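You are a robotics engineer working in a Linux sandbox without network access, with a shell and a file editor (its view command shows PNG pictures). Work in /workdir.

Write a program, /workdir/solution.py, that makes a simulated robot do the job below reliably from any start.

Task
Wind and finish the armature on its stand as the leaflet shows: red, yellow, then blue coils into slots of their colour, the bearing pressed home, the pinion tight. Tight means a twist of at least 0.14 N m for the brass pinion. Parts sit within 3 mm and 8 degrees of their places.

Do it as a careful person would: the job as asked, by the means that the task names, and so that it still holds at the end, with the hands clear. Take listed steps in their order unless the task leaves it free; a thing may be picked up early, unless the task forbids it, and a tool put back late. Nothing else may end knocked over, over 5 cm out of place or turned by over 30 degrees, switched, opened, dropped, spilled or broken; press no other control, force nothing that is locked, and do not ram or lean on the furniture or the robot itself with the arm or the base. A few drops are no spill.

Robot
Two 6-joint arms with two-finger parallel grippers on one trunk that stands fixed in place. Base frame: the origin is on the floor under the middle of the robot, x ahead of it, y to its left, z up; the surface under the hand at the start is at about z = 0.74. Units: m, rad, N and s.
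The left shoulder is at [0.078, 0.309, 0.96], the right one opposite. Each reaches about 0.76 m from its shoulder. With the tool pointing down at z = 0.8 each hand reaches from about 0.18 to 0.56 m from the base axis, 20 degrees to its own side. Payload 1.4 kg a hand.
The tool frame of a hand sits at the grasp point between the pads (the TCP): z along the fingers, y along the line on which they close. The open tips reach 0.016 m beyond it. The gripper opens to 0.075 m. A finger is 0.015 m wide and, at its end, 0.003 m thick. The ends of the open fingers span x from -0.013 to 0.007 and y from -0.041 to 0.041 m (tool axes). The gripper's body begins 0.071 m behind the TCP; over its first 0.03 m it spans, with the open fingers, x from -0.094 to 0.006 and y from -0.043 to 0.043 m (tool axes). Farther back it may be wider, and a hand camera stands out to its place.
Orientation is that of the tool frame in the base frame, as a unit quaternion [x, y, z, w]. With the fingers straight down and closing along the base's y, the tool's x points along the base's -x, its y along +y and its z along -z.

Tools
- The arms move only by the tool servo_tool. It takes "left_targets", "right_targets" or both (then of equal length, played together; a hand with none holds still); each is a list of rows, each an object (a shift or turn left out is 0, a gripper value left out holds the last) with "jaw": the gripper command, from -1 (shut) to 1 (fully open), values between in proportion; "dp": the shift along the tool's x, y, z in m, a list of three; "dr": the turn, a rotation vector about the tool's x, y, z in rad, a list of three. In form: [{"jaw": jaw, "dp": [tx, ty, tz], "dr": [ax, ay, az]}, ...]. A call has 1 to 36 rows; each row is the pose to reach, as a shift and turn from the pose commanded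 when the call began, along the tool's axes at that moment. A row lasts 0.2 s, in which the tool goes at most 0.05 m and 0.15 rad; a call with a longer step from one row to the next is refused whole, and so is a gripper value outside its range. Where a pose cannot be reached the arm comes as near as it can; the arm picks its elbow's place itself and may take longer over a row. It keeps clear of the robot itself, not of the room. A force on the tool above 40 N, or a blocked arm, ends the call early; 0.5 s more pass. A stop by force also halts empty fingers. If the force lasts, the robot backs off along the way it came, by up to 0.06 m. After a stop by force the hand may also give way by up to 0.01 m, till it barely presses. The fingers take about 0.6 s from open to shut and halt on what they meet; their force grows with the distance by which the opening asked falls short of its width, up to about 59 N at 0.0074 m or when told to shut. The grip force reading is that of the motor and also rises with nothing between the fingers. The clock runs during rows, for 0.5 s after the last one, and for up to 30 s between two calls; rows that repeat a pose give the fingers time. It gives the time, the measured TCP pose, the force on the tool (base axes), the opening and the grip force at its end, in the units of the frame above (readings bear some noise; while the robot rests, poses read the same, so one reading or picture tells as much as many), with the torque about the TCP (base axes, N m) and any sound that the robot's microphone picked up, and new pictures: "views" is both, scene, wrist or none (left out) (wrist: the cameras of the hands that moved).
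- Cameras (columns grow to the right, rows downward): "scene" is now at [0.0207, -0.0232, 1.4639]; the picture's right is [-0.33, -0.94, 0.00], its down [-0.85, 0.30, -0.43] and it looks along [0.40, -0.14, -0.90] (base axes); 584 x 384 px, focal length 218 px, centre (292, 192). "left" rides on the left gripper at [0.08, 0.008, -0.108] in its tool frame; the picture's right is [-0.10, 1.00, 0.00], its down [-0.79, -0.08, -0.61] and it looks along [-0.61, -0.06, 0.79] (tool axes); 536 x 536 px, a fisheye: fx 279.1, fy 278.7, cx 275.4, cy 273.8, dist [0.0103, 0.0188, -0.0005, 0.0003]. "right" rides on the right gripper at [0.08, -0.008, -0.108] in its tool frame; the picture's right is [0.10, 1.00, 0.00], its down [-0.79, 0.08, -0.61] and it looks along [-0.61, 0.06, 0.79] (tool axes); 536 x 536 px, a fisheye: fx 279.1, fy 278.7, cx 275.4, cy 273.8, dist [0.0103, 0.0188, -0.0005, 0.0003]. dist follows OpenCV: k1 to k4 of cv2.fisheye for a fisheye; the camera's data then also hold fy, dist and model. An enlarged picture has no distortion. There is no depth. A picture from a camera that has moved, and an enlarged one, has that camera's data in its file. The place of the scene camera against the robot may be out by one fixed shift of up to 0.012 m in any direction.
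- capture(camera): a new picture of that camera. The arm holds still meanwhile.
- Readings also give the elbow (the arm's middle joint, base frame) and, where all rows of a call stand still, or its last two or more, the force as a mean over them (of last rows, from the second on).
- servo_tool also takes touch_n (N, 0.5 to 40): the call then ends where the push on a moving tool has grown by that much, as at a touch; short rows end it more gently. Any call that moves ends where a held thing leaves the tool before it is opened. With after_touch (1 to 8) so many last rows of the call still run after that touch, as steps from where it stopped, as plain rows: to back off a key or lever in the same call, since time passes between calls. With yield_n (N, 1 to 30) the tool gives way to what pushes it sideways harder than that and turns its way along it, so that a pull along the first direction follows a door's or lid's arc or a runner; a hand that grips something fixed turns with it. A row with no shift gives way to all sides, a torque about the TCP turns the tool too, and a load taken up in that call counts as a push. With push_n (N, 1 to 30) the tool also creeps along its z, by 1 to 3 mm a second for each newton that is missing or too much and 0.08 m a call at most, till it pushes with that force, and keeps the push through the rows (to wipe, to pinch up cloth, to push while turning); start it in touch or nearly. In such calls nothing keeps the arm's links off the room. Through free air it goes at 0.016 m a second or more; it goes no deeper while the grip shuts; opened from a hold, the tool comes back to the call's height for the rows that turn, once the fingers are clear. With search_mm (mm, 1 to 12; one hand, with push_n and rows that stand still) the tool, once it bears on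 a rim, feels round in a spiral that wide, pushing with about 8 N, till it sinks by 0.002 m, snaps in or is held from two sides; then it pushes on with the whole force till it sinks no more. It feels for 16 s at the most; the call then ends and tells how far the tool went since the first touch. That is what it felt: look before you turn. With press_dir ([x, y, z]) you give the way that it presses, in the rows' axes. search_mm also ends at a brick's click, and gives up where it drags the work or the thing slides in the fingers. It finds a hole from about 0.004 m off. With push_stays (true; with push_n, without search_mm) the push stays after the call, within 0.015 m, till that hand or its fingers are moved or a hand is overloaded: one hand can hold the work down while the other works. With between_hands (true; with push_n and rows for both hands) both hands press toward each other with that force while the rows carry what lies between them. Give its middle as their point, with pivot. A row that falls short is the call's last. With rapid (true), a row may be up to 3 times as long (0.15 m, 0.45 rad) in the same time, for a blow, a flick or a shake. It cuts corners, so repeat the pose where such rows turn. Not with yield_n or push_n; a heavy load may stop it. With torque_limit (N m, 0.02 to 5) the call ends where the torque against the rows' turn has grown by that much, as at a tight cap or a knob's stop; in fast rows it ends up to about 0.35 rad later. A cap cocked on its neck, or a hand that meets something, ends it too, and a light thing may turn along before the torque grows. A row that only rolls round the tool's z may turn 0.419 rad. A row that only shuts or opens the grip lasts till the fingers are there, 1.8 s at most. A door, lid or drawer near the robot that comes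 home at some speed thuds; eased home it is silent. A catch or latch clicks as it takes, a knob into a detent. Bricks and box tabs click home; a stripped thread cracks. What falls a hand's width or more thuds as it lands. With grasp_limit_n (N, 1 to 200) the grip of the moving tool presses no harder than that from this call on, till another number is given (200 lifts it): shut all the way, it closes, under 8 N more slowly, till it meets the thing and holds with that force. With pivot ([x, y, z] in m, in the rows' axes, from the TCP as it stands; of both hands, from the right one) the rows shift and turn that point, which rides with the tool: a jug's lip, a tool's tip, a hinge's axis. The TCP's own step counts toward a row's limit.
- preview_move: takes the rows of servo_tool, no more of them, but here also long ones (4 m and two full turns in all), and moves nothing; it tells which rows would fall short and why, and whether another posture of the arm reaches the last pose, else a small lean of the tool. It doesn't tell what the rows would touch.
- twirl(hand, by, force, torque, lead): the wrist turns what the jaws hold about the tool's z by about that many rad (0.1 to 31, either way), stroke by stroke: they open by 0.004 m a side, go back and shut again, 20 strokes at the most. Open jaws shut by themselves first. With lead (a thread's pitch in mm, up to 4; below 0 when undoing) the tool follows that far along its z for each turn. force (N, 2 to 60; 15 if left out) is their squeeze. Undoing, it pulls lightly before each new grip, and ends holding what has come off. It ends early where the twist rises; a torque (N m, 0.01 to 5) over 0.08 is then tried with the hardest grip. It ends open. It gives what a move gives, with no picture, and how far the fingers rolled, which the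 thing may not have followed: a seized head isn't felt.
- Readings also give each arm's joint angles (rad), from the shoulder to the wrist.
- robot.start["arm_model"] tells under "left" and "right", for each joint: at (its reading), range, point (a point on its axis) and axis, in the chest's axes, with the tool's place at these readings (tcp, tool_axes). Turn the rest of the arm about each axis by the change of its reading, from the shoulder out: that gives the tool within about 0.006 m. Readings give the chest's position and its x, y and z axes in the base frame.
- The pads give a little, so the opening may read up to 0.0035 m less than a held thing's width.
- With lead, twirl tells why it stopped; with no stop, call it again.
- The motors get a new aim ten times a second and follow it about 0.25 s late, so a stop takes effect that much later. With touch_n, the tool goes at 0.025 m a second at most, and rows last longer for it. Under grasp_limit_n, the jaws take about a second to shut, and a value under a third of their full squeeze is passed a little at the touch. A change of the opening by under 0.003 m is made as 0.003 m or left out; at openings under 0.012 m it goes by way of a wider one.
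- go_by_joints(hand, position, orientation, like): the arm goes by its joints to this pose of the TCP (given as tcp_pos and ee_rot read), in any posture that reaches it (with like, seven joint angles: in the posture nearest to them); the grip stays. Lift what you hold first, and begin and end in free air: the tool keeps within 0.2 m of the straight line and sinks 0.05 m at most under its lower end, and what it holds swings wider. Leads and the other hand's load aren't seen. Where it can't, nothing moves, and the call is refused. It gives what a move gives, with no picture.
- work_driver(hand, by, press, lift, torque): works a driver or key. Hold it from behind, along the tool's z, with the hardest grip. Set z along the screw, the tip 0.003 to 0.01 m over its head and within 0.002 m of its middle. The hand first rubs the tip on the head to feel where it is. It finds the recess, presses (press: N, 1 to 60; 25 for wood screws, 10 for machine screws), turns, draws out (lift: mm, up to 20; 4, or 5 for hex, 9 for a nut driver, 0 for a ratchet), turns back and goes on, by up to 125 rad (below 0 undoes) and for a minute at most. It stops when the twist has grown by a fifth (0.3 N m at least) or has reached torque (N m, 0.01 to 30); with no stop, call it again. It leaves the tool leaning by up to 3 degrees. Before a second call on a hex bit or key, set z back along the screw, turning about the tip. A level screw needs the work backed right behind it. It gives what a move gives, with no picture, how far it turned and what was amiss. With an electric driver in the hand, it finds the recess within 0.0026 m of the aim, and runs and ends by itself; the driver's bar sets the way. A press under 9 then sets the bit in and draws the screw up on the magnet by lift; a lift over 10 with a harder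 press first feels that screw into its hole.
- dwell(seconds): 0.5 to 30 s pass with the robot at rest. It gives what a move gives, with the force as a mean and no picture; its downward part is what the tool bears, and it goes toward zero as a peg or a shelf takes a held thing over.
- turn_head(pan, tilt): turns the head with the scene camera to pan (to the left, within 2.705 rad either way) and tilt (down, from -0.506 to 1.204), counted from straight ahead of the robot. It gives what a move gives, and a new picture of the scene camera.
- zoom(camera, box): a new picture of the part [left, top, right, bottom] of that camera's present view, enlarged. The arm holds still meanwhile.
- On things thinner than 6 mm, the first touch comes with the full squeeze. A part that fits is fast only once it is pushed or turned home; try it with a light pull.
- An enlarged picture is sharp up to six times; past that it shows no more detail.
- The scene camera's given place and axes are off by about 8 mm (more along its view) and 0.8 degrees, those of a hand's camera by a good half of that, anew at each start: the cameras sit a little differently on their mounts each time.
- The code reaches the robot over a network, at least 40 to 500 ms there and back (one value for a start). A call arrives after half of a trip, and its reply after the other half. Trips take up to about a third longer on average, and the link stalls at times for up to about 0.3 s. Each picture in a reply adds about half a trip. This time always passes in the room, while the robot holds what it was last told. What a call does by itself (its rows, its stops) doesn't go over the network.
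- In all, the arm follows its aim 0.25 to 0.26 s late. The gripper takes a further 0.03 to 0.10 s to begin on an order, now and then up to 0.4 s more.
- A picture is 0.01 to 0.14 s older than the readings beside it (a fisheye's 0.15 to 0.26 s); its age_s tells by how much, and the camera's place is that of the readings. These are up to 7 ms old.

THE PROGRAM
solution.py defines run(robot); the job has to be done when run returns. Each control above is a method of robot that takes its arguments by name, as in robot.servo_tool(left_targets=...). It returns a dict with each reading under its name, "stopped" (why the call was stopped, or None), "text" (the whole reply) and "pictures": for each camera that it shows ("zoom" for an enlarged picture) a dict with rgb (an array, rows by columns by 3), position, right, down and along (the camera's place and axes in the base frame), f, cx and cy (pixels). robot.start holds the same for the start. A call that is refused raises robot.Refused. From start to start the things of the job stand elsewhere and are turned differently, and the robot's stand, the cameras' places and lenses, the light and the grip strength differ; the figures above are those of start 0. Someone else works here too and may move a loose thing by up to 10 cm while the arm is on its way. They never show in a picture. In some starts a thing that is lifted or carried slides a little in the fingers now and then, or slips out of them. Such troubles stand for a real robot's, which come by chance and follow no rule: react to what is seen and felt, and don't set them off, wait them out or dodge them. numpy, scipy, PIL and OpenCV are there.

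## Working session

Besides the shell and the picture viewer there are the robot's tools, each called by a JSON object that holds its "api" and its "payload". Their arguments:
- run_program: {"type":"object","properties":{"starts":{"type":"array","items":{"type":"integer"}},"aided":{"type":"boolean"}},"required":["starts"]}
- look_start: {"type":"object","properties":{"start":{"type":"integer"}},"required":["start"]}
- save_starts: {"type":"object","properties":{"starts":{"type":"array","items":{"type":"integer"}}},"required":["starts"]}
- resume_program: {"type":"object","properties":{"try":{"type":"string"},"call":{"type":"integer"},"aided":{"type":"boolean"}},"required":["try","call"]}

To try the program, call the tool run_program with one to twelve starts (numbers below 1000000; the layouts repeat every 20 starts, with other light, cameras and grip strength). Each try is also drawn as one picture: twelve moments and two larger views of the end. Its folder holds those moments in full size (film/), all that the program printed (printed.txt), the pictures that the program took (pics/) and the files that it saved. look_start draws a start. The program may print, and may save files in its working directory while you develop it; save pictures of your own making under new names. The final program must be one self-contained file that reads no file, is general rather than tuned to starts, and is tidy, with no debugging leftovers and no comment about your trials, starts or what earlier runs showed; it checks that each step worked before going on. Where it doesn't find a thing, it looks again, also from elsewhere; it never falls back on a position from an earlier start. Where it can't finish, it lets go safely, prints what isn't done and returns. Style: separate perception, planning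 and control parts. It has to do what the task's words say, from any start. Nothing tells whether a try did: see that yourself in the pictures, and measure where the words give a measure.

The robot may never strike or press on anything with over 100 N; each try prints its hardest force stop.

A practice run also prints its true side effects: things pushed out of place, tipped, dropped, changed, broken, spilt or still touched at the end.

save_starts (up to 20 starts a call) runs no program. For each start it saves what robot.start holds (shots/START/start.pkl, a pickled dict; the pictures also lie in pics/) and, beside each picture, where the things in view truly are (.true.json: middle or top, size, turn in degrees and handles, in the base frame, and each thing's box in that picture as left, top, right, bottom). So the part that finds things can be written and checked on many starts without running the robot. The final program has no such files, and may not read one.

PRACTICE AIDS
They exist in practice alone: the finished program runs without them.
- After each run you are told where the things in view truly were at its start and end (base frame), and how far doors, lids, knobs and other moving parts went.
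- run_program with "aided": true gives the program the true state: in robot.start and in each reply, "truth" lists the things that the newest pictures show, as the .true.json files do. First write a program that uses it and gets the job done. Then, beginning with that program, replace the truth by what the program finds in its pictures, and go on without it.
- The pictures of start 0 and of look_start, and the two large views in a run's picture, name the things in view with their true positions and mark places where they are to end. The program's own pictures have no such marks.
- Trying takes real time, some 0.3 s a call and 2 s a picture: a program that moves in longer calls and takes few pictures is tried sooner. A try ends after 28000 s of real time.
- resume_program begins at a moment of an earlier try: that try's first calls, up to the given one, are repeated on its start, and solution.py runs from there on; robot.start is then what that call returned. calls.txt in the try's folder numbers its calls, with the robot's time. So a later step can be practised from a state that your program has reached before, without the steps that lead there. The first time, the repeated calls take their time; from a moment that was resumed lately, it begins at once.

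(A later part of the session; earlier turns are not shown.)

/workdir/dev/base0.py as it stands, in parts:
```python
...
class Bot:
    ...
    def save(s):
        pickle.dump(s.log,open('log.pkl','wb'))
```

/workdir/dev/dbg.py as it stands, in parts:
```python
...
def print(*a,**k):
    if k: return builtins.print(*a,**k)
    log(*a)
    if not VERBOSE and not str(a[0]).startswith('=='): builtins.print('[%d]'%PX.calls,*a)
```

```bash
cd /workdir && grep -n "is not seen where it should be" -B25 -A25 solution.py | sed -n 1,140p; ls runs/088_start227/pics | wc -l; ls runs/088_start227/pics | sed -n 1,20p
```

```text
1779-
1780-    def survey_coils(self):
1781-        rack = self.places["rack"]
1782-        for place in list(self.coils):
1783-            self.forget(place)
1784-        for place, coil in find_coils(self.camera.look(rack[:3, 3] + 0.03 * Z, 0.095), rack).items():
1785-            self.note_coil(place, *coil)
1786-
1787-    def forget(self, name):
1788-        for record in (self.places, self.coils, self.obstacles.groups):
1789-            record.pop(name, None)
1790-
1791-
1792-# ======================================================================================
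1793-# The job: what the hands' cameras see of the work
1794-# ======================================================================================
1795-
1796-def seen(name, view, shape, guess, leeway, reach, least=0.4):
1797-    """The pose of a thing near its guess; after a poor match it is sought farther aside, nearer and deeper."""
1798-    fit, sight = locate(view, shape, guess, leeway, reach), unit(guess[:3, 3] - view.eye)
1799-    for depth in (0, -0.01, 0.01):
1800-        if fit.share < least + 0.15:
1801-            other = locate(view, shape, shifted(guess, depth * sight), leeway, reach + 0.014)
1802-            fit = other if other.share > fit.share + 0.1 else fit
1803-    if fit.share < least:
1804:        raise Mishap(f"the {name} is not seen where it should be")
1805-    return fit.pose
1806-
1807-
1808-def levelled(frame, height):
1809-    """The frame set upright about the point at this height on its axis."""
1810-    return upright(apply(frame, height * Z) - height * Z, heading_of(frame))
1811-
1812-
1813-def cover(ring, height):
1814-    """The cylinder, in millimetres, that a ring at this height hides."""
1815-    return ring.radius / MM, height / MM, (height + ring.height) / MM
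1816-
1817-
1818-def see_held(hand, name, view, shape, headings=(0,)):
1819-    """Learns how a thing lies in the fingers, in which it may have slid, or tipped about the pads."""
1820-    pads, best = pose(apply(hand.tool, 0.7 * TIP)), None
1821-    for tip in np.array([0, 8, -8, 16, -16, 24, -24]) * DEG:
1822-        guess = nudged(pads, np.r_[ORIGIN, tip * hand.tool[:3, 1]]) @ inverse(pads) @ hand.held
1823-        starts = [slide_onto(view, shape, guess @ upright(ORIGIN, turn), 0.008 if tip else 0.004) for turn in headings]
1824-        fit = locate(view, shape, max(starts, key=lambda match: match[1])[0], spread(3, 4, 3), 0.002)
1825-        best = fit if best is None or fit.share > best.share else best
1826-        if best.share > 0.55:
1827-            break
1828-    if best.share < 0.25:
1829-        raise Mishap(f"the {name} is not seen in the fingers")
386
000_left.json
000_left.png
000_right.json
000_right.png
000_scene.json
000_scene.png
004_scene.json
004_scene.png
005_zoom.json
005_zoom.png
006_zoom.json
006_zoom.png
007_zoom.json
007_zoom.png
008_zoom.json
008_zoom.png
009_zoom.json
009_zoom.png
010_zoom.json
010_zoom.png
```

View /workdir/runs/088_start227/film.png

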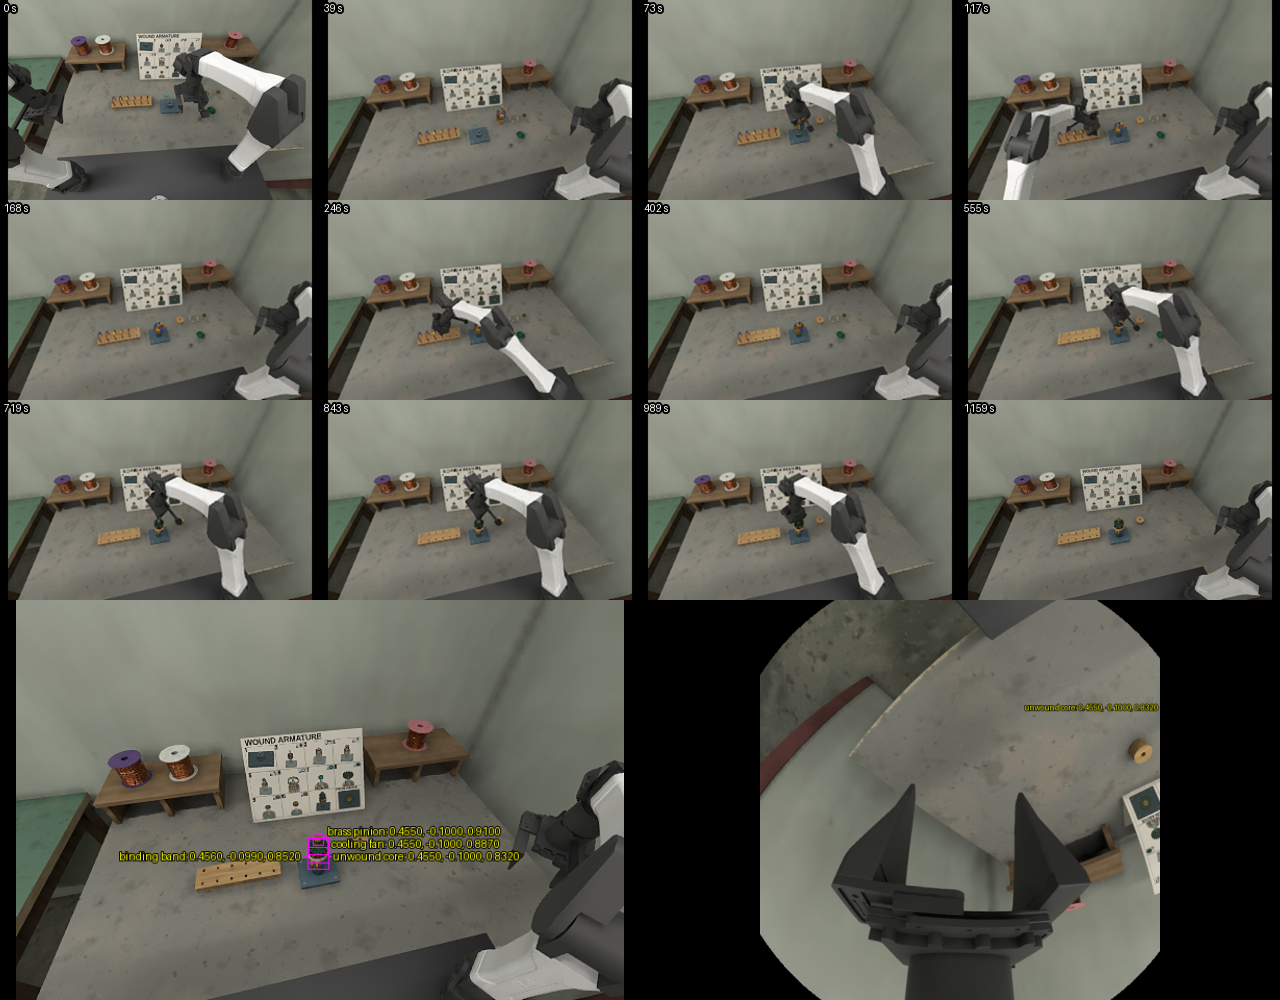

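```bash
cd /workdir && awk '$2>560 && $2<725' runs/088_start227/calls.txt | cut -c1-80 | tr '\n' ';' | cut -c1-3500; echo; python3 - <<'E'
import os,re
from PIL import Image, ImageDraw
d='runs/088_start227'
t={}
for l in open(d+'/calls.txt'):
    p=l.split()
    try: t[int(p[0])]=(float(p[1]),p[3])
    except: pass
fs=sorted(f for f in os.listdir(d+'/pics') if f.endswith('.png'))
sel=[f for f in fs if int(f[:3]) in t and 570<t[int(f[:3])][0]<730]
print(len(sel),sel)
W=6; S=260
im=Image.new('RGB',(W*S,((len(sel)+W-1)//W)*S))
for i,f in enumerate(sel):
    a=Image.open(d+'/pics/'+f).convert('RGB'); a.thumbnail((S,S))
    ImageDraw.Draw(a).text((3,3),f"{f} {t[int(f[:3])][0]}",fill=(255,255,0))
    im.paste(a,((i%W)*S,(i//W)*S))
im.save('dev/sheet_227.png')
E
```

```text
255 560.2 s servo_tool;256 560.5 s zoom;257 560.9 s zoom;258 564.2 s servo_tool;259 568.5 s servo_tool;260 571.1 s servo_tool;261 571.4 s zoom;262 574.0 s servo_tool;263 574.4 s zoom;264 576.6 s servo_tool;265 578.4 s servo_tool;266 580.1 s servo_tool;267 582.3 s servo_tool;268 584.9 s servo_tool;269 585.2 s zoom;270 590.4 s servo_tool;271 592.0 s servo_tool;272 592.3 s zoom;273 592.8 s zoom;274 595.0 s servo_tool;275 595.3 s zoom;276 595.7 s zoom;277 598.2 s servo_tool;278 598.5 s zoom;279 599.0 s zoom;280 601.4 s servo_tool;281 601.8 s zoom;282 602.2 s zoom;283 604.4 s servo_tool;284 606.4 s servo_tool;285 606.8 s zoom;286 607.2 s zoom;287 609.8 s servo_tool;288 610.0 s zoom;289 610.4 s zoom;290 612.7 s servo_tool;291 614.3 s servo_tool;292 614.6 s zoom;293 615.0 s zoom;294 615.6 s zoom;295 616.1 s zoom;296 619.8 s servo_tool;297 624.5 s servo_tool;298 629.7 s servo_tool;299 629.9 s zoom;300 631.4 s servo_tool;301 632.8 s servo_tool;302 637.9 s servo_tool;303 641.7 s servo_tool;304 642.0 s zoom;305 642.5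 s zoom;306 643.0 s zoom;307 643.5 s zoom;308 648.6 s servo_tool;309 650.2 s servo_tool;310 650.5 s zoom;311 653.5 s servo_tool;312 653.9 s zoom;313 656.3 s servo_tool;314 658.3 s servo_tool;315 661.3 s servo_tool;316 661.6 s zoom;317 668.5 s servo_tool;318 670.2 s servo_tool;319 670.5 s zoom;320 671.0 s zoom;321 673.2 s servo_tool;322 673.5 s zoom;323 674.0 s zoom;324 676.3 s servo_tool;325 676.5 s zoom;326 677.0 s zoom;327 679.4 s servo_tool;328 679.7 s zoom;329 680.1 s zoom;330 682.6 s servo_tool;331 682.9 s zoom;332 683.3 s zoom;333 685.8 s servo_tool;334 687.6 s servo_tool;335 687.9 s zoom;336 688.3 s zoom;337 689.0 s zoom;338 689.4 s zoom;339 693.0 s servo_tool;340 697.1 s servo_tool;341 701.8 s servo_tool;342 702.0 s zoom;343 705.3 s servo_tool;344 705.6 s zoom;345 708.0 s servo_tool;346 710.0 s servo_tool;347 713.2 s servo_tool;348 713.5 s zoom;349 719.4 s servo_tool;350 721.0 s servo_tool;351 721.2 s zoom;352 721.7 s zoom;353 724.0 s servo_tool;354 724.3 s zoom;355 724.8 s zoom;

44 ['260_zoom.png', '263_zoom.png', '265_zoom.png', '267_zoom.png', '269_zoom.png', '276_zoom.png', '278_zoom.png', '282_zoom.png', '285_zoom.png', '286_zoom.png', '288_zoom.png', '289_zoom.png', '291_zoom.png', '292_zoom.png', '295_zoom.png', '296_zoom.png', '299_zoom.png', '300_zoom.png', '304_zoom.png', '306_zoom.png', '313_zoom.png', '316_zoom.png', '317_zoom.png', '319_zoom.png', '320_zoom.png', '322_zoom.png', '323_zoom.png', '325_zoom.png', '326_zoom.png', '329_zoom.png', '330_zoom.png', '332_zoom.png', '333_zoom.png', '336_zoom.png', '337_zoom.png', '338_zoom.png', '339_zoom.png', '344_zoom.png', '349_zoom.png', '350_zoom.png', '351_zoom.png', '352_zoom.png', '356_zoom.png', '358_zoom.png']
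```

```bash
cd /workdir && python3 - <<'E'
import os
from PIL import Image, ImageDraw
d='runs/088_start227'
fs=sorted(f for f in os.listdir(d+'/pics') if f.endswith('.png'))
print(len(fs), fs[-3:])
calls=[l.split() for l in open(d+'/calls.txt') if l.split() and l.split()[0].isdigit()]
zs=[(int(p[0]),float(p[1])) for p in calls if p[3]=='zoom']
zf=[f for f in fs if 'zoom' in f]
print(len(zs),len(zf))
sel=[(f,z) for f,z in zip(zf,zs) if 625<z[1]<665]
W=5; S=300
im=Image.new('RGB',(W*S,((len(sel)+W-1)//W)*S))
for i,(f,z) in enumerate(sel):
    a=Image.open(d+'/pics/'+f).convert('RGB'); a.thumbnail((S,S))
    ImageDraw.Draw(a).text((3,3),f"{f} {z}",fill=(255,255,0))
    im.paste(a,((i%W)*S,(i//W)*S))
im.save('dev/sheet_227.png')
E
```

```text
193 ['564_zoom.png', '583_zoom.png', '584_zoom.png']
189 189
```

View /workdir/dev/sheet_227.png

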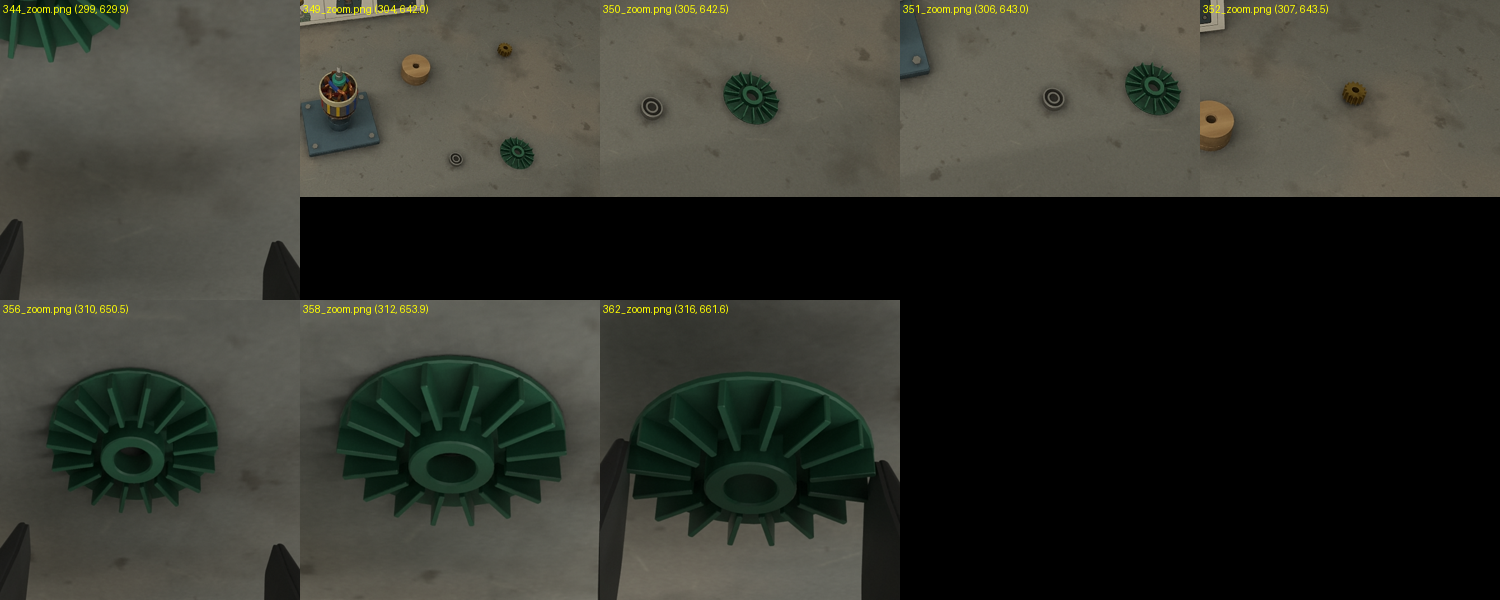

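```bash
cd /workdir && python3 - <<'E'
import os,json,numpy as np,cv2
from PIL import Image
d='runs/088_start227/pics/'
for f in sorted(os.listdir(d)):
    if not f.endswith('zoom.png') or int(f[:3])>352: continue
    j=json.load(open(d+f[:-4]+'.json'))
    j=j.get('camera',j) if isinstance(j.get('camera',None),dict) else j
    p=np.array(j['position'])
    if p[2]<1.3: continue
    a=np.array(Image.open(d+f).convert('RGB')); h=cv2.cvtColor(a,cv2.COLOR_RGB2HSV)
    m=((h[...,0]>62)&(h[...,0]<82)&(h[...,1]>90)&(h[...,2]>20)).astype(np.uint8)
    n,l,s,c=cv2.connectedComponentsWithStats(cv2.morphologyEx(m,cv2.MORPH_CLOSE,np.ones((5,5))))
    if n<2: continue
    k=1+np.argmax(s[1:,4])
    if s[k,4]<(0.028/0.8*j['f'])**2: continue
    r=np.array(j['along'])+np.array(j['right'])*(c[k,0]-j['cx'])/j['f']+np.array(j['down'])*(c[k,1]-j['cy'])/j['f']
    print(f,np.round(p+r*(0.75-p[2])/r[2],3))
E
python3 -c "import ast;ast.parse(open('/workdir/solution.py').read());print('parses')"; cmp solution.py runs/088_start227/solution.py && echo same_as_tested
```

```text
005_zoom.png [ 0.411 -0.348  0.75 ]
006_zoom.png [ 0.41  -0.348  0.75 ]
013_zoom.png [ 0.41  -0.348  0.75 ]
015_zoom.png [ 0.418 -0.35   0.75 ]
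017_zoom.png [ 0.41  -0.348  0.75 ]
018_zoom.png [ 0.41  -0.348  0.75 ]
349_zoom.png [ 0.349 -0.365  0.75 ]
350_zoom.png [ 0.348 -0.365  0.75 ]
351_zoom.png [ 0.348 -0.365  0.75 ]
parses
same_as_tested
```

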